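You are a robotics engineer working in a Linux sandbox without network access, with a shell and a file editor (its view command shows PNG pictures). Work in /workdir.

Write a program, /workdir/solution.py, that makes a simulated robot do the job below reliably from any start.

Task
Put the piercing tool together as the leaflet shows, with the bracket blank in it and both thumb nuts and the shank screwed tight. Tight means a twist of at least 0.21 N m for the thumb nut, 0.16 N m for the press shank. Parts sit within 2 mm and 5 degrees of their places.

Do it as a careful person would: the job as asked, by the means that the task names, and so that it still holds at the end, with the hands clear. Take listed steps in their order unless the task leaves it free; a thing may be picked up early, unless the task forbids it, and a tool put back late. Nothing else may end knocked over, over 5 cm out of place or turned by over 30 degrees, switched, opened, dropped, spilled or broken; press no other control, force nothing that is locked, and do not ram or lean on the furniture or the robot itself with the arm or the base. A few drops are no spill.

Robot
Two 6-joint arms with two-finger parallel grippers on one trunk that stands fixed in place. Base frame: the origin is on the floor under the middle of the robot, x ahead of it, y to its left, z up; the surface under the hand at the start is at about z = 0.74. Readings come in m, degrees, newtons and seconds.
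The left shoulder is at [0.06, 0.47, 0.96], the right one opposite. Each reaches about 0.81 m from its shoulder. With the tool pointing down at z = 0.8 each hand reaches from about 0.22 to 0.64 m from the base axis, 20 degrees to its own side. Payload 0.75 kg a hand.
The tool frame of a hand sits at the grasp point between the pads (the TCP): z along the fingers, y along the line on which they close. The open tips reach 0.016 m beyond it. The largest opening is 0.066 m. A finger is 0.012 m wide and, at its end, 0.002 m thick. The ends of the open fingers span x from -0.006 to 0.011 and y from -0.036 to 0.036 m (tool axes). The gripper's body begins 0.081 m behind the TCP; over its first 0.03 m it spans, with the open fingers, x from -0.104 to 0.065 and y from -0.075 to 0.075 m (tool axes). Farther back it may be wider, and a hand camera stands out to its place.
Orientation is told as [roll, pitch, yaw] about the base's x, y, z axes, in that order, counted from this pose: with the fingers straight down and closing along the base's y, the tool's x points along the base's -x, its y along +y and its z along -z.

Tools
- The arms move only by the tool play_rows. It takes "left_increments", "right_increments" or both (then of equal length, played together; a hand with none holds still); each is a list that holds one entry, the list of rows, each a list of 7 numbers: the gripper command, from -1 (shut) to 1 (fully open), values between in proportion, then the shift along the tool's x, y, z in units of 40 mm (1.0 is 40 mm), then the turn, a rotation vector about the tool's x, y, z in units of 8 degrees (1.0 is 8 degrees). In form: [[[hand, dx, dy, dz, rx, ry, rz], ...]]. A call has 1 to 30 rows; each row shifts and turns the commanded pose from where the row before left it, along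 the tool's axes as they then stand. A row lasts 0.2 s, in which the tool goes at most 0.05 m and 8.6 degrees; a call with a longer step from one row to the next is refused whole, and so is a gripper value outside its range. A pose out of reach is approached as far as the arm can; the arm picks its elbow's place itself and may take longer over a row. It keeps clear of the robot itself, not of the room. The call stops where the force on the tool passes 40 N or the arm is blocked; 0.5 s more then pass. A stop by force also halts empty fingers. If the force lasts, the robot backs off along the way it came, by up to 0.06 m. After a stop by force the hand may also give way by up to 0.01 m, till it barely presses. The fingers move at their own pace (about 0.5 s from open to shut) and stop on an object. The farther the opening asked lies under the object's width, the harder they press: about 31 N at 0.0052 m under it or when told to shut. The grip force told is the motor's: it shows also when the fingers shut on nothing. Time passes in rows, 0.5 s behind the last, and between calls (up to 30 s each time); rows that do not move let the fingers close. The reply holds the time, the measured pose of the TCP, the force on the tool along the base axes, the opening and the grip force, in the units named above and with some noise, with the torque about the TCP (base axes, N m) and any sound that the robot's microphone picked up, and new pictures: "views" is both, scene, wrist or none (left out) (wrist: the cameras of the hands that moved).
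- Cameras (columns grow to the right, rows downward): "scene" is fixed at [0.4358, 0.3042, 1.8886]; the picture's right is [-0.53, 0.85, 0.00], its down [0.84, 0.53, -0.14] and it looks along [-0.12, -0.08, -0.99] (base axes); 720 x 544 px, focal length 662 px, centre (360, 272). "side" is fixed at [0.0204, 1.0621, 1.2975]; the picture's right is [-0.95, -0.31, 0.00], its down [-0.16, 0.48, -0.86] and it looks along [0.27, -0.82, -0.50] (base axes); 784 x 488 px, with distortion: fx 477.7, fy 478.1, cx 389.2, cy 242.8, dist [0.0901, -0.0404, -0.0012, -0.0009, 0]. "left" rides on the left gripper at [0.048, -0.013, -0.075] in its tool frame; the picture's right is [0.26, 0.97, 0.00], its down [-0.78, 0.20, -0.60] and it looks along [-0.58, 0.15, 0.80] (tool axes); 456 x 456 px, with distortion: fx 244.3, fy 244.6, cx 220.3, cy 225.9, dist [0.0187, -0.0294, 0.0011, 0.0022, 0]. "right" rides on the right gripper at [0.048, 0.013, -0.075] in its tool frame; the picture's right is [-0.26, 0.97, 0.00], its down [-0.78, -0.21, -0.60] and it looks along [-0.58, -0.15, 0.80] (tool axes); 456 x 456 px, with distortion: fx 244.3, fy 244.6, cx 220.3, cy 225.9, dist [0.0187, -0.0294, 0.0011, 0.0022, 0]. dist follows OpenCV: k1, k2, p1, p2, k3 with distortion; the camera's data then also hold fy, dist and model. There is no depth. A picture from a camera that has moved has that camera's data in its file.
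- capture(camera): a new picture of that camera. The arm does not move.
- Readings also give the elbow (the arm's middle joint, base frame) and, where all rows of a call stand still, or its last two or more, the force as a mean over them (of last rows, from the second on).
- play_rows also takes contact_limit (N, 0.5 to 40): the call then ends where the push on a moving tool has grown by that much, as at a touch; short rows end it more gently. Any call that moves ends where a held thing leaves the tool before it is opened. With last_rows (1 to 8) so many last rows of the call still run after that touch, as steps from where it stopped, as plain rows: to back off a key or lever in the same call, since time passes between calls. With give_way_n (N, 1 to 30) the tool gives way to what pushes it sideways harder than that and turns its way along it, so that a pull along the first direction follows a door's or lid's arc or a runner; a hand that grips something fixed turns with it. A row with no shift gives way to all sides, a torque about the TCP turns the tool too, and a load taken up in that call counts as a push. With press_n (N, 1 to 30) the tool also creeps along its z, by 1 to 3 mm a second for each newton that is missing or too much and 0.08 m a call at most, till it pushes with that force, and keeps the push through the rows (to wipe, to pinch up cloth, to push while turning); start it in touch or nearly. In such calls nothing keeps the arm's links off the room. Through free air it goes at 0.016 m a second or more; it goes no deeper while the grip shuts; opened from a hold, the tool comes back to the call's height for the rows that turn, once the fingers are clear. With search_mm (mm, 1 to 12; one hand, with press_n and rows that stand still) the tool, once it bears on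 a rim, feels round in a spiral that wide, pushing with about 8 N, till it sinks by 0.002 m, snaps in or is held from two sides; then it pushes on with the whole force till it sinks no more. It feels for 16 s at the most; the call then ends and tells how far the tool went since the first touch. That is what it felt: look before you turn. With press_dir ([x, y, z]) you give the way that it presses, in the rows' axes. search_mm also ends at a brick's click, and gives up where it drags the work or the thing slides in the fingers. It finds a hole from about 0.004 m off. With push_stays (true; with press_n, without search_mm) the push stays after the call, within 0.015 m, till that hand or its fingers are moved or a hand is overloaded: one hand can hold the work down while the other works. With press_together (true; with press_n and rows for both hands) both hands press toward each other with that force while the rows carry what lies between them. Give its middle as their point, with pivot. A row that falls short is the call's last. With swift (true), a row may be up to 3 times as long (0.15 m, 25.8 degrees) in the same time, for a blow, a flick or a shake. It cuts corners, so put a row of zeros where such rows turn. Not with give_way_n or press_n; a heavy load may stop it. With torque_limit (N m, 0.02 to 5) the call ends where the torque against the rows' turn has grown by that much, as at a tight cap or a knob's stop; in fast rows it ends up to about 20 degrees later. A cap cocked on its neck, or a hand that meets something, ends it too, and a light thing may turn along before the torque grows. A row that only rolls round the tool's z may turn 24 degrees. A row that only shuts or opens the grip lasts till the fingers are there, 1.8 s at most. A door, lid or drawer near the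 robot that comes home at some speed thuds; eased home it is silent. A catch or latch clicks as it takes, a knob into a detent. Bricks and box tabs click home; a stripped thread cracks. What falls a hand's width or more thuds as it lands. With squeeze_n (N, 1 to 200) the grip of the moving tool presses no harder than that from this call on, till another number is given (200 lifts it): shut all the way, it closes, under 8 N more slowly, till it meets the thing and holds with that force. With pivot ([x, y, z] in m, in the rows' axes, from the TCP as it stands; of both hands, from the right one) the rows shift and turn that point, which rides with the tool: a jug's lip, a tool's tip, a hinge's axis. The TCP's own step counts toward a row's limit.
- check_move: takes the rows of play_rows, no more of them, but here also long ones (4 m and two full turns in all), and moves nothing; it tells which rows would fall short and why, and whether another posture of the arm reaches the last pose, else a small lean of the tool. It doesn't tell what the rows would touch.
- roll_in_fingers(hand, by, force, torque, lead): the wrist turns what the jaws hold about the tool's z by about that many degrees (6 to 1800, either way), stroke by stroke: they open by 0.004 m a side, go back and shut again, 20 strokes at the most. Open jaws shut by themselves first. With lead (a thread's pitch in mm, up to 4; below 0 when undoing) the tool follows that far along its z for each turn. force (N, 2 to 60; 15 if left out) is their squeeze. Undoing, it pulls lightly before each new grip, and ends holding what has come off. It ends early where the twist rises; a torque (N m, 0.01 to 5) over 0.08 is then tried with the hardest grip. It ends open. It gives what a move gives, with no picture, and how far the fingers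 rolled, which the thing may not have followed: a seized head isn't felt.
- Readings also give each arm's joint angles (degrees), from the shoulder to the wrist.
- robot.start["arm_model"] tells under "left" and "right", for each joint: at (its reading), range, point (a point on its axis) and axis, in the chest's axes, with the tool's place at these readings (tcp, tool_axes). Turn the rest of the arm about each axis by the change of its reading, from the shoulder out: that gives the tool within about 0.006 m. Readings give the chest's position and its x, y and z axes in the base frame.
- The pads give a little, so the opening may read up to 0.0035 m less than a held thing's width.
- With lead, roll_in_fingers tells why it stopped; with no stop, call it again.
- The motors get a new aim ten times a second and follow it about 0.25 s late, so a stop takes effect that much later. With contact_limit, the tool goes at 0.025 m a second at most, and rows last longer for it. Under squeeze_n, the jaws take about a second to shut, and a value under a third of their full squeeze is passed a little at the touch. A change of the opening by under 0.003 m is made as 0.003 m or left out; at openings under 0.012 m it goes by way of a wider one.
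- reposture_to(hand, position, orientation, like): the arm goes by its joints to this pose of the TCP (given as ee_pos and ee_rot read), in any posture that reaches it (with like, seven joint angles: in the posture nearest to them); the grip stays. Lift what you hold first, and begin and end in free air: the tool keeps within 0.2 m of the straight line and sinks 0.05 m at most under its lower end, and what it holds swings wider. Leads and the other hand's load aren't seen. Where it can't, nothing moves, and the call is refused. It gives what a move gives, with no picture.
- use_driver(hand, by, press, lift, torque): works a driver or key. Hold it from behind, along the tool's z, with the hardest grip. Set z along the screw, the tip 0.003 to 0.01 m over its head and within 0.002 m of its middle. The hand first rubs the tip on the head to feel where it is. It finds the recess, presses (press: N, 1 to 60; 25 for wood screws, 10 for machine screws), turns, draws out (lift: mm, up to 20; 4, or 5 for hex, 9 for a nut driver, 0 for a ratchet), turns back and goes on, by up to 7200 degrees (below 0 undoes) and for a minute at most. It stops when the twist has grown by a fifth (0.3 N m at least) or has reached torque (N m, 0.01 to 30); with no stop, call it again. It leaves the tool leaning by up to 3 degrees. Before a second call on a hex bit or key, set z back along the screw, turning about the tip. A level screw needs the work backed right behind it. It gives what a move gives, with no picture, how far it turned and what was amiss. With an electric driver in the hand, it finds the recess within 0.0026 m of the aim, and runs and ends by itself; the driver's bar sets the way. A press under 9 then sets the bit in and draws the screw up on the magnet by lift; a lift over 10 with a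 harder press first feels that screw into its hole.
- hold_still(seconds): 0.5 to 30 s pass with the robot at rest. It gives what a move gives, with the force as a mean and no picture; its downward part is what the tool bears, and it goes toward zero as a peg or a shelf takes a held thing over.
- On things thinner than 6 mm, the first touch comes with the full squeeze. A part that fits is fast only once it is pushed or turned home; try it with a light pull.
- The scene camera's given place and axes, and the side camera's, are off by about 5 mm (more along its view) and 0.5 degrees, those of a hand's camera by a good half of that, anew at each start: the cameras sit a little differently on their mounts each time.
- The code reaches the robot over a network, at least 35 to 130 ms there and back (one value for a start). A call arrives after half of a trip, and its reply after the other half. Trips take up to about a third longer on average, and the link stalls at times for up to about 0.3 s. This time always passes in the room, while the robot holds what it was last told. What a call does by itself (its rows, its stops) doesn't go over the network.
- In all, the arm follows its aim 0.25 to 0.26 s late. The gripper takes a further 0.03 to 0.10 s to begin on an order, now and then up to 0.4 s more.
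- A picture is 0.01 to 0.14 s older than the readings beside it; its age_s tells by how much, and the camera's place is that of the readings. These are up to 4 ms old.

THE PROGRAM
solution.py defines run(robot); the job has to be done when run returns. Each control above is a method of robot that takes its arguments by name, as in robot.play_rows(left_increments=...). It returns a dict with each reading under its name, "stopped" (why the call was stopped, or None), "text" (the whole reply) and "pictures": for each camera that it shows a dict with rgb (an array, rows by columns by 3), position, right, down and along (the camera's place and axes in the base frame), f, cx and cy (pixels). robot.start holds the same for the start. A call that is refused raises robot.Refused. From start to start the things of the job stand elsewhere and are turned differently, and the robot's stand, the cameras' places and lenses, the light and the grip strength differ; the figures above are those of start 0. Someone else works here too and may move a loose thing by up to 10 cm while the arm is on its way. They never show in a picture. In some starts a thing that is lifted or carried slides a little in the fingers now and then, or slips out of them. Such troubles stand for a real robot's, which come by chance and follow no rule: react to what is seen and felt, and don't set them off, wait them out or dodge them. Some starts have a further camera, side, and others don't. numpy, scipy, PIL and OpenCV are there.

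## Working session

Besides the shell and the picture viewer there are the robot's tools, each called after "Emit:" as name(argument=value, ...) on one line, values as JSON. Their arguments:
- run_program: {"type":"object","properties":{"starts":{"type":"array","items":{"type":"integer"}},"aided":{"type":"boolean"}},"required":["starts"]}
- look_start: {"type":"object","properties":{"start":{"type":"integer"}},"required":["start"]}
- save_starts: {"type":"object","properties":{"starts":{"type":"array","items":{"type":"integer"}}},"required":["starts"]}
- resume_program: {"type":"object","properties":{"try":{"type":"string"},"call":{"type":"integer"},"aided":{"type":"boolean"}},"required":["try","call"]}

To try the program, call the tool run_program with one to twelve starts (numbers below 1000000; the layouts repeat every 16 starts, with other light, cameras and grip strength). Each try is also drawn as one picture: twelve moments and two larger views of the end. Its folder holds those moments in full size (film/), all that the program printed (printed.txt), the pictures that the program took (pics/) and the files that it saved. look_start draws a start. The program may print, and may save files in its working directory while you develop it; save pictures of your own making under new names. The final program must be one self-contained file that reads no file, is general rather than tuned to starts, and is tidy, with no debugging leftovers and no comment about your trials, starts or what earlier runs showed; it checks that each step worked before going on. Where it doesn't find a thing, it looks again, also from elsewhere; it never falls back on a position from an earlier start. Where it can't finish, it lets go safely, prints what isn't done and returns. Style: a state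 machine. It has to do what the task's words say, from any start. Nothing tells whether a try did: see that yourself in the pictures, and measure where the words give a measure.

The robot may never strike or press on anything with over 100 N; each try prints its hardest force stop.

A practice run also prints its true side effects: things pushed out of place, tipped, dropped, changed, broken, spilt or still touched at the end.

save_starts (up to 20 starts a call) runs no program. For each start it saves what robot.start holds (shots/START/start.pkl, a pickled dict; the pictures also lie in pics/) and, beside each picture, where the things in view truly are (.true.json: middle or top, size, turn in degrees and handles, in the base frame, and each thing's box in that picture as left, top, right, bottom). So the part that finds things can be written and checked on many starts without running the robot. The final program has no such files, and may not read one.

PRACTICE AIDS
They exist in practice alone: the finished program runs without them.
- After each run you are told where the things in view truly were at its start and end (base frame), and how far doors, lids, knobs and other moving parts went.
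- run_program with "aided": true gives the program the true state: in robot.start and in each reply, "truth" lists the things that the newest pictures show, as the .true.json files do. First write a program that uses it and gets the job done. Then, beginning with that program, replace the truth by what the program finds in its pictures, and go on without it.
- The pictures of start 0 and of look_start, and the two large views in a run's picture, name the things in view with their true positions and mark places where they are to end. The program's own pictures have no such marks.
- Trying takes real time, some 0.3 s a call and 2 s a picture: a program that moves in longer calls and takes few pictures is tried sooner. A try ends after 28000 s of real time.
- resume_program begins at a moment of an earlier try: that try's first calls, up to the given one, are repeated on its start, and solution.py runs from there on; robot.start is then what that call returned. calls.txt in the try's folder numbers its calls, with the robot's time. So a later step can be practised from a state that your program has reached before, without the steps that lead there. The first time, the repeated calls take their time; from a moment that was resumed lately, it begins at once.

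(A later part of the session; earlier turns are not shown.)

```bash
cd /workdir && cat src/s10_geometry.py src/s20_shape.py src/s25_parts.py src/s27_kinds.py
```

```text
import functools

import cv2
import numpy as np
from scipy import linalg, ndimage
from scipy.spatial import ConvexHull
from scipy.spatial.transform import Rotation

MM = 0.001
DEG = np.pi / 180
TABLE = 0.74
UP = np.array([0.0, 0.0, 1.0])
TOOL_DOWN = np.diag([-1.0, 1.0, -1.0])


# ------------------------------------------------------------------ poses

def rot_x(a):
    c, s = np.cos(a), np.sin(a)
    return np.array([[1, 0, 0], [0, c, -s], [0, s, c]])


def rot_y(a):
    c, s = np.cos(a), np.sin(a)
    return np.array([[c, 0, s], [0, 1, 0], [-s, 0, c]])


def rot_z(a):
    c, s = np.cos(a), np.sin(a)
    return np.array([[c, -s, 0], [s, c, 0], [0, 0, 1]])


def rot_exp(v):
    return cv2.Rodrigues(np.asarray(v, float))[0]


def rot_log(R):
    v = 0.5 * np.array([R[2, 1] - R[1, 2], R[0, 2] - R[2, 0], R[1, 0] - R[0, 1]])
    sine, cosine = np.sqrt(v @ v), 0.5 * (np.trace(R) - 1)
    if cosine < -0.9:
        return Rotation.from_matrix(R).as_rotvec()
    return v if sine < 1e-9 else v * (np.arctan2(sine, cosine) / sine)


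def pose(R=None, p=(0, 0, 0)):
    T = np.eye(4)
    if R is not None:
        T[:3, :3] = R
    T[:3, 3] = p
    return T


def inverse(T):
    return pose(T[:3, :3].T, -T[:3, :3].T @ T[:3, 3])


def carry(T, points):
    return np.asarray(points, float) @ T[:3, :3].T + T[:3, 3]


def nudged(T, step):
    """T shifted by step[:3] and turned about its own origin by step[3:], both in the outer frame."""
    return pose(rot_exp(step[3:]) @ T[:3, :3], T[:3, 3] + step[:3])


def shifted(T, shift):
    T = T.copy()
    T[..., :3, 3] += shift
    return T


def raised(T, height):
    return shifted(T, height * UP)


def between(A, B):
    """The step with nudged(A, step) == B."""
    return np.concatenate([B[:3, 3] - A[:3, 3], rot_log(B[:3, :3] @ A[:3, :3].T)])


def lever(arm):
    """Turns a step about one point into the same motion as a step about the point arm away from it."""
    L = np.eye(6)
    L[:3, 3:] = np.cross(arm, np.eye(3))
    return L


def axes_change(R):
    return np.kron(np.eye(2), R)


def spread_of(shift, turn):
    """The covariance of a step from its standard deviations in mm and degrees."""
    return np.diag(np.concatenate([np.ones(3) * shift * MM, np.ones(3) * turn * DEG]) ** 2)


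def carried_spread(matrix, spread):
    return matrix @ spread @ matrix.T


def tilt_of(T):
    """The angle between the z axis of poses and the vertical, be it up or down."""
    return np.arccos(np.minimum(np.abs(T[..., 2, 2]), 1))


def length(v):
    return float(np.linalg.norm(v))


def wrapped(a, period=2 * np.pi):
    return (a + period / 2) % period - period / 2


# ------------------------------------------------------------------ shapes

def rectangle(x0, x1, y0, y1, z):
    return np.array([[x0, y0, z], [x1, y0, z], [x1, y1, z], [x0, y1, z]], float)


def ring(x, y, z, radius, count):
    a = np.arange(count) * 2 * np.pi / count
    return np.stack([x + radius * np.cos(a), y + radius * np.sin(a), np.full(count, float(z))], 1)


class Shape:
    """The edges that a thing shows and the convex solids that it fills; built in mm, kept in m."""

    def __init__(self, spacing=2.0, shading=1.0):
        self.spacing = spacing
        self.shading = shading  # how much brightness counts beside colour in finding the edges
        self.points = np.zeros((0, 3))
        self.tangents = np.zeros((0, 3))
        self.cones = []
        self.solids = []

    def _add_edge(self, points, tangents):
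        self.points = np.vstack([self.points, points * MM])
        self.tangents = np.vstack([self.tangents, tangents])

    def _shares(self, span):
        count = int(span / self.spacing + 0.137) + 1
        return (np.arange(count)[:, None] + 0.5) / count

    def line(self, a, b):
        a, b = np.array(a, float), np.array(b, float)
        shares = self._shares(length(b - a))
        self._add_edge(a + shares * (b - a), np.tile((b - a) / length(b - a), (len(shares), 1)))
        return self

    def loop(self, corners):
        for a, b in zip(corners, np.roll(corners, -1, 0)):
            self.line(a, b)
        return self

    def circle(self, x, y, z, radius):
        unit = ring(0, 0, 0, 1, max(12, len(self._shares(2 * np.pi * radius))))
        self._add_edge([x, y, z] + radius * unit, np.cross(UP, unit))
        return self

    def solid(self, corners):
        corners = np.asarray(corners, float) * MM
        planes = ConvexHull(corners).equations
        first = np.unique(planes.round(7), axis=0, return_index=True)[1]
        self.solids.append((corners, planes[first]))
        return self

    def prism(self, bottom, top):
        for a, b in zip(bottom, top):
            self.line(a, b)
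        return self.loop(bottom).loop(top).solid(np.vstack([bottom, top]))

    def box(self, x0, x1, y0, y1, z0, z1):
        return self.prism(rectangle(x0, x1, y0, y1, z0), rectangle(x0, x1, y0, y1, z1))

    def cone(self, z0, r0, z1, r1, x=0.0, y=0.0, rims=(True, True)):
        for z, r, shown in ((z0, r0, rims[0]), (z1, r1, rims[1])):
            if shown:
                self.circle(x, y, z, r)
        shares = self._shares(z1 - z0)
        self.cones.append((np.array([x, y, z0, r0, z1, r1]) * MM, shares))
        return self.solid(np.vstack([ring(x, y, z0, r0, 16), ring(x, y, z1, r1, 16)]))

    def edges(self, eye):
        """Points and tangents of all edges, with the outlines of round parts as seen from eye."""
        points, tangents = [self.points], [self.tangents]
        for (x, y, z0, r0, z1, r1), shares in self.cones:
            dx, dy = eye[0] - x, eye[1] - y
            cosine = (r0 + (r1 - r0) * (eye[2] - z0) / (z1 - z0)) / max(np.hypot(dx, dy), 1e-9)
            if abs(cosine) >= 1:
                continue
            for side in (1, -1):
                a = np.arctan2(dy, dx) + side * np.arccos(cosine)
                low = np.array([x + r0 * np.cos(a), y + r0 * np.sin(a), z0])
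                high = np.array([x + r1 * np.cos(a), y + r1 * np.sin(a), z1])
                points.append(low + shares * (high - low))
                tangents.append(np.tile((high - low) / length(high - low), (len(shares), 1)))
        return np.vstack(points), np.vstack(tangents)

    def hides(self, points, eye, grown=0.0):
        """Which of the points lie behind or in one of the solids as seen from eye."""
        hidden = np.zeros(len(points), bool)
        spans = np.linalg.norm(points - eye, axis=1)
        rays = (points - eye) / spans[:, None]
        for corners, planes in self.solids:
            middle = corners.mean(0)
            size = np.linalg.norm(corners - middle, axis=1).max() + 2 * grown
            near = ~hidden & (length(middle - eye) ** 2 - (rays @ (middle - eye)) ** 2 < size ** 2)
            if near.any():
                rate = rays[near] @ planes[:, :3].T
                meet = (grown - planes[:, :3] @ eye - planes[:, 3]) / np.where(np.abs(rate) < 1e-12, 1e-12, rate)
                enter = np.where(rate <= -1e-12, meet, 0).max(1)
                leave = np.minimum(np.where(rate > -1e-12, meet, np.inf).min(1), spans[near])
                hidden[near] = leave - np.maximum(enter, 0) > 0.3 * MM
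        return hidden

    def corners(self):
        return np.vstack([corners for corners, _ in self.solids])

    def middle(self):
        return (self.corners.min(0) + self.corners.max(0)) / 2

    def radius(self):
        return np.linalg.norm(self.corners - self.middle, axis=1).max()


# ------------------------------------------------------------------ the things of the job (mm)

POST_X, PUNCH_X = 84.0, 41.2


def base_shape():
    shape = Shape(3).box(-109.4, 109.4, -44.5, 44.5, 1, 18)
    for end in (1, -1):
        x = end * POST_X
        shape.cone(18, 5.9, 97.5, 5.9, x, rims=(False, False)).cone(97.5, 5.9, 100.7, 3.95, x, rims=(False, False))
        shape.cone(100.7, 3.95, 113.2, 3.95, x, rims=(False, False)).cone(113.2, 3.95, 115.2, 2.95, x, rims=(False, True))
        shape.circle(end * PUNCH_X, 0, 18, 3.8)
        shape.box(end * 109.4, end * 131.7, -11.8, 11.8, 1, 6.1).cone(6.1, 4.3, 8.9, 4.3, end * 122, rims=(False, True))
        shape.prism(rectangle(end * 64.9, end * 70, -14, 14, 18), rectangle(end * 66.6, end * 70, -14, 14, 24.5))
        for side in (1, -1):
            shape.prism(rectangle(end * 34, end * 58, side * 23.0, side * 30.1, 18),
                        rectangle(end * 34, end * 58, side * 24.8, side * 30.1, 24.5))
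    return shape


def die_plate_shape():
    shape = Shape(2).box(-63.8, 63.8, -21.7, 21.7, 0, 10).box(-31.2, 31.2, -9, 9, 10, 28.1)
    shape.prism(rectangle(-31.2, 31.2, -9, 9, 28.1), rectangle(-29.3, 29.3, -9, 9, 32))
    for end in (1, -1):
        shape.circle(end * PUNCH_X, 0, 10, 8.65)
        for side in (1, -1):
            shape.prism(rectangle(end * 16.9, end * 27.9, side * 6.4, side * 9, 32),
                        rectangle(end * 16.9, end * 27.9, side * 7.9, side * 9, 37))
    return shape


def blank_shape():
    def sheet(corners, thickness):
        shape.solid(np.vstack([corners, np.array(corners) - thickness]))

    shape = Shape(1.5)
    strip, tab = rectangle(-32.7, 32.7, -5.76, 5.76, 20), rectangle(3.8, 11.8, 5.76, 10.6, 20)
    sheet(strip, [0, 0, 0.8])
    sheet(tab, [0, 0, 0.8])
    sheet([(x, 10.6, z) for x in (3.8, 11.8) for z in (11, 20)], [0, 0.8, 0])
    shape.loop(strip).line(tab[2], tab[3])
    for x in (3.8, 11.8):
        shape.line((x, 5.76, 20), (x, 10.6, 20)).line((x, 10.6, 20), (x, 10.6, 11))
    for end in (1, -1):
        sheet([(end * 32.9, y, z) for y in (-5.76, 5.76) for z in (0, 20)], [end * 0.8, 0, 0])
        sheet(rectangle(end * 33, end * 44, -7.5, 7.5, 0.8), [0, 0, 0.8])
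        sheet(rectangle(end * 42.5, end * 52, -16, 16, 0.8), [0, 0, 0.8])
        for side in (1, -1):
            ear = np.array([(52.7, 8), (52.7, 14.45), (50.7, 16.45), (44, 16.45), (42, 14.45), (42, 9)]) * [end, side]
            for a, b in zip(ear, ear[1:]):
                shape.line((*a, 0.8), (*b, 0.8))
            shape.line((end * 32.7, side * 5.76, 20), (end * 33.1, side * 5.76, 0.8))
            shape.line((end * 35, side * 7.7, 0.8), (end * 40, side * 7.7, 0.8))
            shape.circle(end * 47.45, side * 11.5, 0.8, 1.83)
    return shape


def plate_shape(height, holes):
    shape = Shape(3).box(-100, 100, -20, 20, 0, height)
    for x, radius in holes:
        shape.circle(x, 0, height, radius).circle(-x, 0, height, radius)
    return shape


def tube_shape(height, radius, bore):
    return Shape(1.2).cone(0, radius, height, radius).circle(0, 0, height, bore)


def punch_shape():
    """A little slimmer than it is: its polished flanks mirror what lies around it."""
    shape = Shape(1, shading=0.3).cone(0, 2.1, 5, 2.1, rims=(True, False)).cone(5, 2.1, 9, 3.5, rims=(False, False))
    return shape.cone(9, 3.5, 38, 3.5, rims=(False, False)).cone(38, 6.2, 47.5, 6.2)


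def shank_shape():
    shape = Shape(1.5).cone(0, 13, 26, 13).cone(26, 10.1, 34, 10.1, rims=(False, False))
    return shape.cone(34, 13, 42.4, 13, rims=(True, False)).cone(42.4, 13, 44, 11.4, rims=(False, True))


def leaflet_shape():
    board = np.array([(-210, -72, 1), (210, -72, 1), (210, 45, 287), (-210, 45, 287)], float)
    return Shape(8).loop(board).solid(np.vstack([board, board + [0, 4, 0]])).solid(
        [(x, y, z) for x in (-200, 200) for y, z in ((-66, 0), (72, 0), (10, 190))])


def finger_shape(opening):
    """Both fingers in the tool's frame."""
    shape = Shape(2)
    for side in (1, -1):
        y = opening / MM / 2
        tip = rectangle(-1.9, 8.4, side * y, side * (y + 0.1), 16.5)
        knuckle = rectangle(-20, 18, side * (y + 4.9), side * (y + 25.3), -35)
        for a, b in zip(tip, knuckle):
            shape.line(a, b)
        shape.line(tip[0], tip[1]).solid(np.vstack([tip, knuckle]))
        for x in (-10, 8.6):
            shape.line((1.9, side * (y + 1.7), -1.4), (x, side * (y + 4.9), -35))
        shape.solid(np.vstack([knuckle, rectangle(-26, 18, side * (y + 4), side * (y + 30), -70)]))
    return shape


class Rest:
    """A way of resting on the table: the thing's pose there, and the turn after which it looks the same."""

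    def __init__(self, period, R=None, shift=(0, 0, 0)):
        self.period = period * DEG
        self.pose = pose(R, np.array(shift) * MM)

    def at(self, x, y, yaw):
        return pose(rot_z(yaw), (x, y, TABLE)) @ self.pose

    def place_of(self, T):
        spot = T @ inverse(self.pose)
        return spot[0, 3], spot[1, 3], np.arctan2(spot[1, 0], spot[0, 0])


def lying(height, radius, period=360):
    return Rest(period, rot_y(90 * DEG), (-height / 2, 0, radius))


PAD_MIDDLE, PAD_HALF_WIDTH, TIPS = 3.25 * MM, 5.15 * MM, 16.5 * MM


class Grip:
    """How a part is held, in its own frame: across y, so deep past the middle, the fingers nowhere below lowest."""

    def __init__(self, width, middle, depth, lowest, x=0.0, on_axis=False):
        self.width, self.depth, self.lowest = width * MM, depth * MM, lowest * MM
        self.middle = np.array([x, 0.0, middle]) * MM
        self.pad = np.array([0 if on_axis else PAD_MIDDLE, 0, TIPS - self.depth])

    def tool(self, lean):
        """The tool's pose on the part when it leans so far about the line on which the fingers close."""
        R = rot_y(lean) @ TOOL_DOWN
        T = pose(R, self.middle - R @ self.pad)
        tips = carry(T, [(PAD_MIDDLE + side * PAD_HALF_WIDTH, 0, TIPS) for side in (1, -1)])
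        return raised(T, max(0.0, self.lowest - tips[:, 2].min()))


class Kind:
    """A kind of thing; least_share of its outline has to be seen, and its shape is right to within rough (mm)."""

    def __init__(self, name, shape, colour, rests, grip=None, least_share=0.5, rough=0.15):
        self.name, self.shape, self.colour, self.rests, self.grip = name, shape, colour, rests, grip
        self.least_share = least_share
        self.roughness = spread_of(rough, min(2.0, 0.5 * rough * MM / shape.radius / DEG))
        self.period = rests[0].period
        self.round = self.period == 0


LEAFLET = Kind("leaflet", leaflet_shape(), "steel", [Rest(360)], rough=5)
BASE = Kind("base", base_shape(), "steel", [Rest(180)], rough=0.2)
BLOCK = Kind("wooden block", Shape(2).box(-45, 45, -20, 20, 0, 28).circle(24, 0, 28, 4.25).circle(-24, 0, 28, 4.25),
             "orange", [Rest(180)], least_share=0.4, rough=0.6)
DIE_PLATE = Kind("die plate", die_plate_shape(), "steel", [Rest(180)], Grip(18, 22, 7, 13), rough=0.25)
BUSH = Kind("die bush", tube_shape(14, 8, 2.5), "steel", [Rest(0), lying(14, 8, 180)], Grip(16, 10, 3, 7))
BLANK = Kind("bracket blank", blank_shape(), "steel", [Rest(360)], Grip(11.5, 19.6, 3.6, 16, x=-5), rough=0.2)
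SPACER = Kind("brass spacer", tube_shape(20, 11, 6.5), "brass", [Rest(0), lying(20, 11, 180)], Grip(22, 15, 4, 10))
SPRING = Kind("die spring", tube_shape(38, 11.5, 6.5), "red", [Rest(0), lying(38, 11.5, 180)], Grip(23, 28, 7, 18),
              least_share=0.45, rough=0.3)
PUNCH_PLATE = Kind("punch plate", plate_shape(10, [(POST_X, 6.5), (PUNCH_X, 4.45)]), "steel", [Rest(180)],
                   Grip(40, 5.5, 4, 1.5), rough=0.25)
PUNCH = Kind("piercing punch", punch_shape(), "steel", [Rest(0), Rest(360, rot_y(84 * DEG), (-24, 0, 2.7))],
             Grip(14, 43, 3, 37), least_share=0.33, rough=0.4)
TOP_PLATE = Kind("top plate", plate_shape(15, [(POST_X, 6.2)]).cone(15, 3.9, 25.3, 3.9, rims=(False, True)), "steel",
                 [Rest(180)], Grip(40, 8, 6, 2), rough=0.25)
NUT = Kind("thumb nut", tube_shape(15, 14.7, 4.1), "brass", [Rest(0)], Grip(29.4, 9, 6, 3, on_axis=True), least_share=0.45)
SHANK = Kind("press shank", shank_shape(), "steel", [Rest(0), lying(44, 13)], Grip(26, 20, 8, 8, on_axis=True))
KINDS = [LEAFLET, BASE, BLOCK, DIE_PLATE, BUSH, BLANK, SPACER, SPRING, PUNCH_PLATE, PUNCH, TOP_PLATE, NUT, SHANK]
TWINS = {PUNCH_PLATE: TOP_PLATE, TOP_PLATE: PUNCH_PLATE}


class Step:
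    """A part's seat on a host that is there already (mm).

    Its guide takes it entry over the seat; it is let go drop over the seat, or screwed down to the torque.
    """

    def __init__(self, kind, host, x, z, entry, drop=0.0, torque=None):
        self.kind, self.host, self.torque = kind, host, torque
        self.seat = pose(p=np.array([x, 0, z]) * MM)
        self.entry, self.drop = entry * MM, drop * MM
        self.name = kind.name + ("" if x == 0 else " on the right" if x > 0 else " on the left")


def pair(kind, host, x, z, **options):
    return [Step(kind, host, end * x, z, **options) for end in (1, -1)]


STEPS = [Step(DIE_PLATE, BASE, 0, 18, entry=6.5),
         *pair(BUSH, DIE_PLATE, PUNCH_X, 0, entry=10, drop=4.5),
         Step(BLANK, DIE_PLATE, 0, 14, entry=18, drop=3.5),
         *pair(SPACER, BASE, POST_X, 18, entry=97.2),
         *pair(SPRING, BASE, POST_X, 38, entry=77.2),
         Step(PUNCH_PLATE, BASE, 0, 76, entry=39.2),
         *pair(PUNCH, PUNCH_PLATE, PUNCH_X, -28, entry=38, drop=2.5),
         Step(TOP_PLATE, BASE, 0, 86, entry=29.2),
         *pair(NUT, BASE, POST_X, 101, entry=14.2, torque=0.21),
         Step(SHANK, TOP_PLATE, 0, 15, entry=10.3, torque=0.16)]
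```

```bash
cd /workdir && cat src/s30_picture.py src/s35_fit.py src/s40_kinematics.py src/s42_body.py src/s44_belief.py
```

```text
# ------------------------------------------------------------------ pictures

class Picture:
    """One picture with its lens; points are given in the camera's own frame."""

    def __init__(self, data):
        self.rgb = np.asarray(data["rgb"], np.float32)
        self.height, self.width = self.rgb.shape[:2]
        self.focal = np.array([data["f"], data.get("fy", data["f"])], float)
        self.centre = np.array([data["cx"], data["cy"]], float) - 0.5
        self.dist = np.array(data.get("dist", np.zeros(5)), float)
        self.told_pose = pose(Rotation.from_matrix(
            np.array([data["right"], data["down"], data["along"]], float).T).as_matrix(), data["position"])
        red, green, blue = np.log(cv2.GaussianBlur(self.rgb, (0, 0), 0.9) + 25).transpose(2, 0, 1)
        self.tones = np.dstack([cv2.GaussianBlur(0.4 * self.rgb.sum(2), (0, 0), 0.6),
                                130 * (red - blue), 65 * (2 * green - red - blue)])
        self._ridges = {}

    def project(self, points):
        flat = points[..., :2] / np.maximum(points[..., 2:], 1e-3)
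        flat = np.clip(flat, -1.6, 1.6)
        x, y = flat[..., 0], flat[..., 1]
        k1, k2, p1, p2, k3 = self.dist
        rr = x * x + y * y
        near = np.minimum(rr, 2.0)
        k = 1 + near * (k1 + near * (k2 + near * k3))
        bent = np.stack([x * k + 2 * p1 * x * y + p2 * (rr + 2 * x * x),
                         y * k + p1 * (rr + 2 * y * y) + 2 * p2 * x * y], -1)
        return bent * self.focal + self.centre

    def covers(self, pixels, border=2):
        u, v = pixels[..., 0], pixels[..., 1]
        return (u > border) & (v > border) & (u < self.width - 1 - border) & (v < self.height - 1 - border)

    @staticmethod
    def sample(image, pixels):
        """The image's values at a 2-D array of pixels."""
        return cv2.remap(image, pixels.astype(np.float32), None, cv2.INTER_LINEAR, borderMode=cv2.BORDER_REPLICATE)

    def ridges(self, shading):
        """For eight directions of the normal: how surely an edge passes each pixel or close by."""
        if shading not in self._ridges:
            tones = self.tones * np.array([shading, 1, 1], np.float32)
            gx, gy = cv2.Sobel(tones, -1, 1, 0) / 8, cv2.Sobel(tones, -1, 0, 1) / 8
            xx, xy, yy = (gx * gx).sum(2), (gx * gy).sum(2), (gy * gy).sum(2)
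            slope, angle = np.sqrt(xx + yy), 0.5 * np.arctan2(2 * xy, xx - yy)
            pixels = np.dstack(np.meshgrid(np.arange(self.width), np.arange(self.height)))
            across = np.dstack([np.cos(angle), np.sin(angle)])
            crest = (slope >= self.sample(slope, pixels + across)) & (slope >= self.sample(slope, pixels - across))
            ridge, maps = crest * sureness(slope), []
            for k in range(8):
                thin = (ridge * np.cos(angle - k * np.pi / 8) ** 8).astype(np.float32)
                near = cv2.dilate(thin, None)
                maps.append(np.maximum(thin, np.maximum(0.75 * near, 0.3 * cv2.dilate(near, None))))
            self._ridges[shading] = np.array(maps)
        return self._ridges[shading]

    def nearest_edges(self, pixels, normals, reach, shading):
        """For each pixel the offset along its normal to the likeliest edge, and how sure that edge is."""
        offsets = np.arange(-reach - 1, reach + 1.01, 0.5)
        line = pixels[:, None] + offsets[:, None] * normals[:, None]
        along = normals[:, None, ::-1] * [-1, 1]
        profile = sum(self.sample(self.tones, line + k * along) for k in (-1, 0, 1)) * [shading / 3, 1 / 3, 1 / 3]
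        slope, offsets = np.linalg.norm(profile[:, 2:] - profile[:, :-2], axis=2), offsets[1:-1]
        crest = (slope[:, 1:-1] > slope[:, :-2]) & (slope[:, 1:-1] >= slope[:, 2:])
        merit = crest * np.sqrt(slope[:, 1:-1]) * np.exp(-(offsets[1:-1] / reach) ** 2)
        best, rows = merit.argmax(1) + 1, np.arange(len(pixels))
        before, peak, after = slope[rows, best - 1], slope[rows, best], slope[rows, best + 1]
        between_samples = np.clip(0.25 * (before - after) / np.minimum(before - 2 * peak + after, -1e-6), -0.25, 0.25)
        return offsets[best] + between_samples, (merit.max(1) > 0) * sureness(peak)


def sureness(slope):
    """From 0 for a slope that grain or wood could make to 1 for a clear edge."""
    return np.clip((slope - 2.0) / 6.0, 0, 1)


# ------------------------------------------------------------------ fitting a shape's edges to a picture

class Outline:
    """The edges that a shape at the pose T (camera's frame) should show, with their motion in the picture."""

    def __init__(self, picture, shape, T, hidden):
        self.picture, self.shape = picture, shape
        eye = inverse(T)[:3, 3]
        points, tangents = shape.edges(eye)
        seen = carry(T, points)
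        keep = np.nonzero((seen[:, 2] > 15 * MM) & picture.covers(picture.project(seen), 4))[0]
        keep = keep[~shape.hides(points[keep], eye)]
        keep = keep[~hidden(seen[keep])]
        self.points, self.tangents = points[keep], tangents[keep]
        self.move_to(T)
        self.in_view = self.spans.sum() >= 20

    def move_to(self, T):
        self.pose = T
        seen = carry(T, self.points)
        self.pixels = self.picture.project(seen)
        slopes = np.stack([self.picture.project(seen + 1e-5 * axis) - self.pixels for axis in np.eye(3)], 2) / 1e-5
        run = np.einsum("nij,nj->ni", slopes, self.tangents @ T[:3, :3].T) * self.shape.spacing * MM
        self.spans = np.linalg.norm(run, axis=1) + 1e-9
        self.normals = run[:, ::-1] * [-1, 1] / self.spans[:, None]
        self.motion = np.concatenate([slopes, np.cross((seen - T[:3, 3])[:, None], slopes)], 2)
        self.across = np.einsum("ni,nij->nj", self.normals, self.motion)

    def likely_steps(self, root, count):
        """The best distinct steps of a grid over the spread root @ root.T, and whether that grid was coarse."""
        picks = np.searchsorted(np.cumsum(self.spans), (np.arange(110) + 0.5) / 110 * self.spans.sum())
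        _, sizes, ways = np.linalg.svd(self.across[picks] @ root / np.sqrt(len(picks)), full_matrices=False)
        stride = 0.9
        while np.prod(2 * np.floor(3.2 * sizes / stride) + 1) > 40000:
            stride *= 1.1
        reach = np.floor(3.2 * sizes / stride)
        grid = np.stack(np.meshgrid(*[np.arange(-n, n + 1) for n in reach]), -1).reshape(-1, 6)
        steps = grid * stride / np.maximum(sizes, 1e-9)
        inside = (steps ** 2).sum(1) < 3.6 ** 2
        grid, steps = grid[inside], steps[inside] @ ways
        shifts = (steps.astype(np.float32) @ (self.motion[picks] @ root).reshape(-1, 6).T.astype(np.float32))
        spots = (shifts + (self.pixels[picks].ravel() + 0.5).astype(np.float32)).astype(np.int32)
        turn = np.round(np.arctan2(self.normals[picks, 1], self.normals[picks, 0]) / (np.pi / 8)).astype(int) % 8
        merit = self.picture.ridges(self.shape.shading)[
            turn, spots[:, 1::2].clip(0, self.picture.height - 1), spots[:, ::2].clip(0, self.picture.width - 1)].mean(1)
        merit -= 0.005 * (steps ** 2).sum(1)
        best = []
        while len(best) < count and merit.max() > max(0.05, 0.75 * (best[0][0] if best else 0)):
            k = merit.argmax()
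            best.append((merit[k], steps[k]))
            merit[((grid - grid[k]) ** 2).sum(1) * stride ** 2 < 4] = -1
        return [step for _, step in best] or [np.zeros(6)], stride > 1.3

    def settle(self, expected, root, reaches):
        """Moves the pose onto the picture's edges; sets share, the part of the outline that was found."""
        for reach in reaches:
            offsets, sure = self.picture.nearest_edges(self.pixels, self.normals, reach, self.shape.shading)
            weights = sure * np.minimum(self.spans / 4, 1) / 0.35 ** 2 / (1 + (offsets / (0.4 * reach)) ** 2) ** 2
            self.information = self.across.T @ (self.across * weights[:, None])
            self.pull = self.across.T @ (weights * offsets) + self.information @ between(expected, self.pose)
            self.deviation = np.linalg.solve(np.eye(6) + root.T @ self.information @ root, root.T @ self.pull)
            self.found = sure * np.exp(-0.5 * (offsets / 0.8) ** 2)
            self.move_to(nudged(expected, root @ self.deviation))
        self.share = float(self.found @ self.spans / self.spans.sum())
        self.merit = self.share - 0.004 * self.deviation @ self.deviation
        return self


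def fit_outline(picture, shape, expected, spread, hidden):
    """The outline that fits best near the expected pose, or None where too little of it is in view."""
    values, vectors = np.linalg.eigh(spread)
    root = vectors * np.sqrt(np.maximum(values, 0))

    def settled(T, reaches):
        outline = Outline(picture, shape, T, hidden)
        return outline.settle(expected, root, reaches) if outline.in_view else None

    centre, best = Outline(picture, shape, expected, hidden), None
    for scale in (1.0, 0.3):
        if not centre.in_view:
            break
        steps, coarse = centre.likely_steps(scale * root, 4)
        rivals = [settled(nudged(centre.pose, scale * root @ step), (3, 2, 2, 1.5)) for step in steps] + [best]
        centre = best = max(filter(None, rivals), key=lambda outline: outline.merit, default=None)
        if best is None or not coarse:
            break
    return best and settled(best.pose, (2, 1.5, 1.5))


# ------------------------------------------------------------------ kinematics

SIDES = ("left", "right")
SHOULDER = {"left": np.array([0.06, 0.47, 0.96]), "right": np.array([0.06, -0.47, 0.96])}
UPPER_ARM, FOREARM, HAND = np.array([0.06, 0.0, 0.3]), 0.3, 0.1997
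ELBOW_STRAIGHT = np.arctan2(UPPER_ARM[0], UPPER_ARM[2])
LOWEST_JOINTS = np.array([-120, -70, 20, -130, 15, -168]) * DEG
HIGHEST_JOINTS = np.array([120, 68.5, 160, 130, 122, 168]) * DEG


def chain(side, q):
    """The tool's pose at the joints q, with a point on each joint's axis and the axes."""
    waist = rot_z(q[0])
    upper = waist @ rot_y(q[1])
    fore = upper @ rot_y(q[2])
    rolled = fore @ rot_z(q[3])
    R = rolled @ rot_y(q[4]) @ rot_z(q[5])
    shoulder = SHOULDER[side]
    elbow = shoulder + upper @ UPPER_ARM
    wrist = elbow + FOREARM * fore[:, 2]
    return (pose(R, wrist + HAND * R[:, 2]), np.array([shoulder, shoulder, elbow, wrist, wrist, wrist]),
            np.array([UP, waist[:, 1], waist[:, 1], fore[:, 2], rolled[:, 1], R[:, 2]]))


def tool_at(side, q):
    return chain(side, q)[0]


def jacobian(side, q):
    T, points, axes = chain(side, q)
    return np.vstack([np.cross(axes, T[:3, 3] - points).T, axes.T])


def joints_for(side, T):
    """The joints for tool poses (..., 4, 4); beyond reach the elbow comes out straight."""
    R = T[..., :3, :3]
    wrist = T[..., :3, 3] - HAND * R[..., 2] - SHOULDER[side]
    upper = length(UPPER_ARM)
    bend = np.arccos(np.clip(((wrist ** 2).sum(-1) - upper ** 2 - FOREARM ** 2) / (2 * upper * FOREARM), -1, 1))
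    waist = np.arctan2(wrist[..., 1], wrist[..., 0])
    shoulder = (np.arctan2(np.hypot(wrist[..., 0], wrist[..., 1]), wrist[..., 2]) - ELBOW_STRAIGHT
                - np.arctan2(FOREARM * np.sin(bend), upper + FOREARM * np.cos(bend)))
    elbow = bend + ELBOW_STRAIGHT
    cw, sw, cp, sp = np.cos(waist), np.sin(waist), np.cos(shoulder + elbow), np.sin(shoulder + elbow)
    fore = np.stack([np.stack([cw * cp, sw * cp, -sp], -1), np.stack([-sw, cw, 0 * cw], -1),
                     np.stack([cw * sp, sw * sp, cp], -1)], -2)
    M = fore @ R
    return np.stack([waist, shoulder, elbow, np.arctan2(M[..., 1, 2], M[..., 0, 2]),
                     np.arccos(np.clip(M[..., 2, 2], -1, 1)), np.arctan2(M[..., 2, 1], -M[..., 2, 0])], -1)


def strain(q):
    """What a posture costs: little in the middle of the joints' ranges, infinity beyond them."""
    room = np.minimum(q - LOWEST_JOINTS, HIGHEST_JOINTS - q)
    comfort = np.array([10, 8, 20, 70, 25, 25]) * DEG
    return np.where(room.min(-1) < 0, np.inf, (np.clip(1 - room / comfort, 0, 1) ** 2).sum(-1))


def gravity_load(side, q):
    """The torques (N m) that the arm's own weight puts on its joints."""
    T, points, axes = chain(side, q)
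    shoulder, elbow, wrist = points[1:4]
    masses = ((0.79, shoulder + 0.75 * (elbow - shoulder), 2), (0.32, elbow + 0.35 * (wrist - elbow), 3),
              (0.41, elbow + 0.84 * (wrist - elbow), 4), (0.12, wrist + 0.047 * T[:3, 2], 5),
              (0.6, wrist + 0.095 * T[:3, 2] - 0.015 * T[:3, 0], 6))
    load = np.zeros(6)
    for mass, centre, carried_by in masses:
        arms = centre - points[:carried_by]
        load[:carried_by] += 9.81 * mass * (axes[:carried_by, 1] * arms[:, 0] - axes[:carried_by, 0] * arms[:, 1])
    return load


# ------------------------------------------------------------------ the robot's own body (mm)

TRUNK = Shape(50).box(-330, 168, -640, 640, 775, 835)
HAND_BODY = Shape(50).box(-104, 65, -75, 75, -111, -81).box(-130, 45, -45, 45, -215, -111)


def arm_shape(side, q):
    """Rough solids round the links of an arm, in the base frame."""
    T, points, _ = chain(side, q)
    shape, cube = Shape(), 45 * (np.indices((2, 2, 2)).reshape(3, -1).T * 2 - 1)
    for a, b in ((points[0] - 0.1 * UP, points[0]), points[1:3], points[2:4]):
        shape.solid(np.vstack([a / MM + cube, b / MM + cube]))
    for corners, _ in HAND_BODY.solids + finger_shape(WIDEST).solids:
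        shape.solid(carry(T, corners) / MM)
    return shape


# ------------------------------------------------------------------ what is believed about poses

class Belief:
    """A Kalman filter over the arms' errors, the cameras' mounts and the things' poses."""

    def __init__(self):
        self.members = []
        self.spread = np.zeros((0, 0))

    def _slot(self, member):
        start = sum(other.size for other in self.members[:self.members.index(member)])
        return slice(start, start + member.size)

    def add(self, member, spread):
        self.members.append(member)
        self.spread = linalg.block_diag(self.spread, spread)

    def remove(self, member):
        slot = self._slot(member)
        self.spread = np.delete(np.delete(self.spread, slot, 0), slot, 1)
        self.members.remove(member)

    def rows_of(self, member):
        return np.eye(member.size, len(self.spread), self._slot(member).start)

    def redefine(self, member, rows, noise):
        """From now on the member's error is what rows make of all errors, with some noise."""
        slot, shared = self._slot(member), rows @ self.spread
        self.spread[slot], self.spread[:, slot] = shared, shared.T
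        self.spread[slot, slot] = shared @ rows.T + noise

    def update(self, rows, information, pull):
        shared = self.spread @ rows.T
        gain = shared @ np.linalg.inv(np.eye(len(rows)) + information @ rows @ shared)
        self.spread -= gain @ information @ shared.T
        self.spread = (self.spread + self.spread.T) / 2
        step = gain @ pull
        for member in self.members:
            member.correct(step[self._slot(member)])


class Room:
    """The robot's base frame."""

    def __init__(self, belief):
        self.belief, self.pose = belief, np.eye(4)

    def rows(self):
        return np.zeros((6, len(self.belief.spread)))


class Frame:
    """A pose that is fixed to a parent; rows() tells how it depends on the belief's errors."""
    size = 6

    def __init__(self, parent, local, spread):
        self.belief, self.parent, self.local = parent.belief, parent, local
        self.belief.add(self, spread)

    @property
    def pose(self):
        return self.parent.pose @ self.local

    def rows(self):
        R = self.parent.pose[:3, :3]
        return lever(R @ self.local[:3, 3]) @ self.parent.rows() + axes_change(R) @ self.belief.rows_of(self)

    def correct(self, step):
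        self.local = nudged(self.local, step)

    def seen_from(self, other):
        T, C = self.pose, other.pose
        return inverse(C) @ T, axes_change(C[:3, :3].T) @ (self.rows() - lever(T[:3, 3] - C[:3, 3]) @ other.rows())

    def attach(self, parent):
        """Keeps its pose and goes with another parent from now on."""
        local, rows = self.seen_from(parent)
        self.belief.redefine(self, rows, 0)
        self.parent, self.local = parent, local

    def put(self, parent, local, spread):
        self.belief.redefine(self, 0 * self.belief.rows_of(self), spread)
        self.parent, self.local = parent, local

    def loosen(self, spread):
        self.belief.redefine(self, self.belief.rows_of(self), spread)
```

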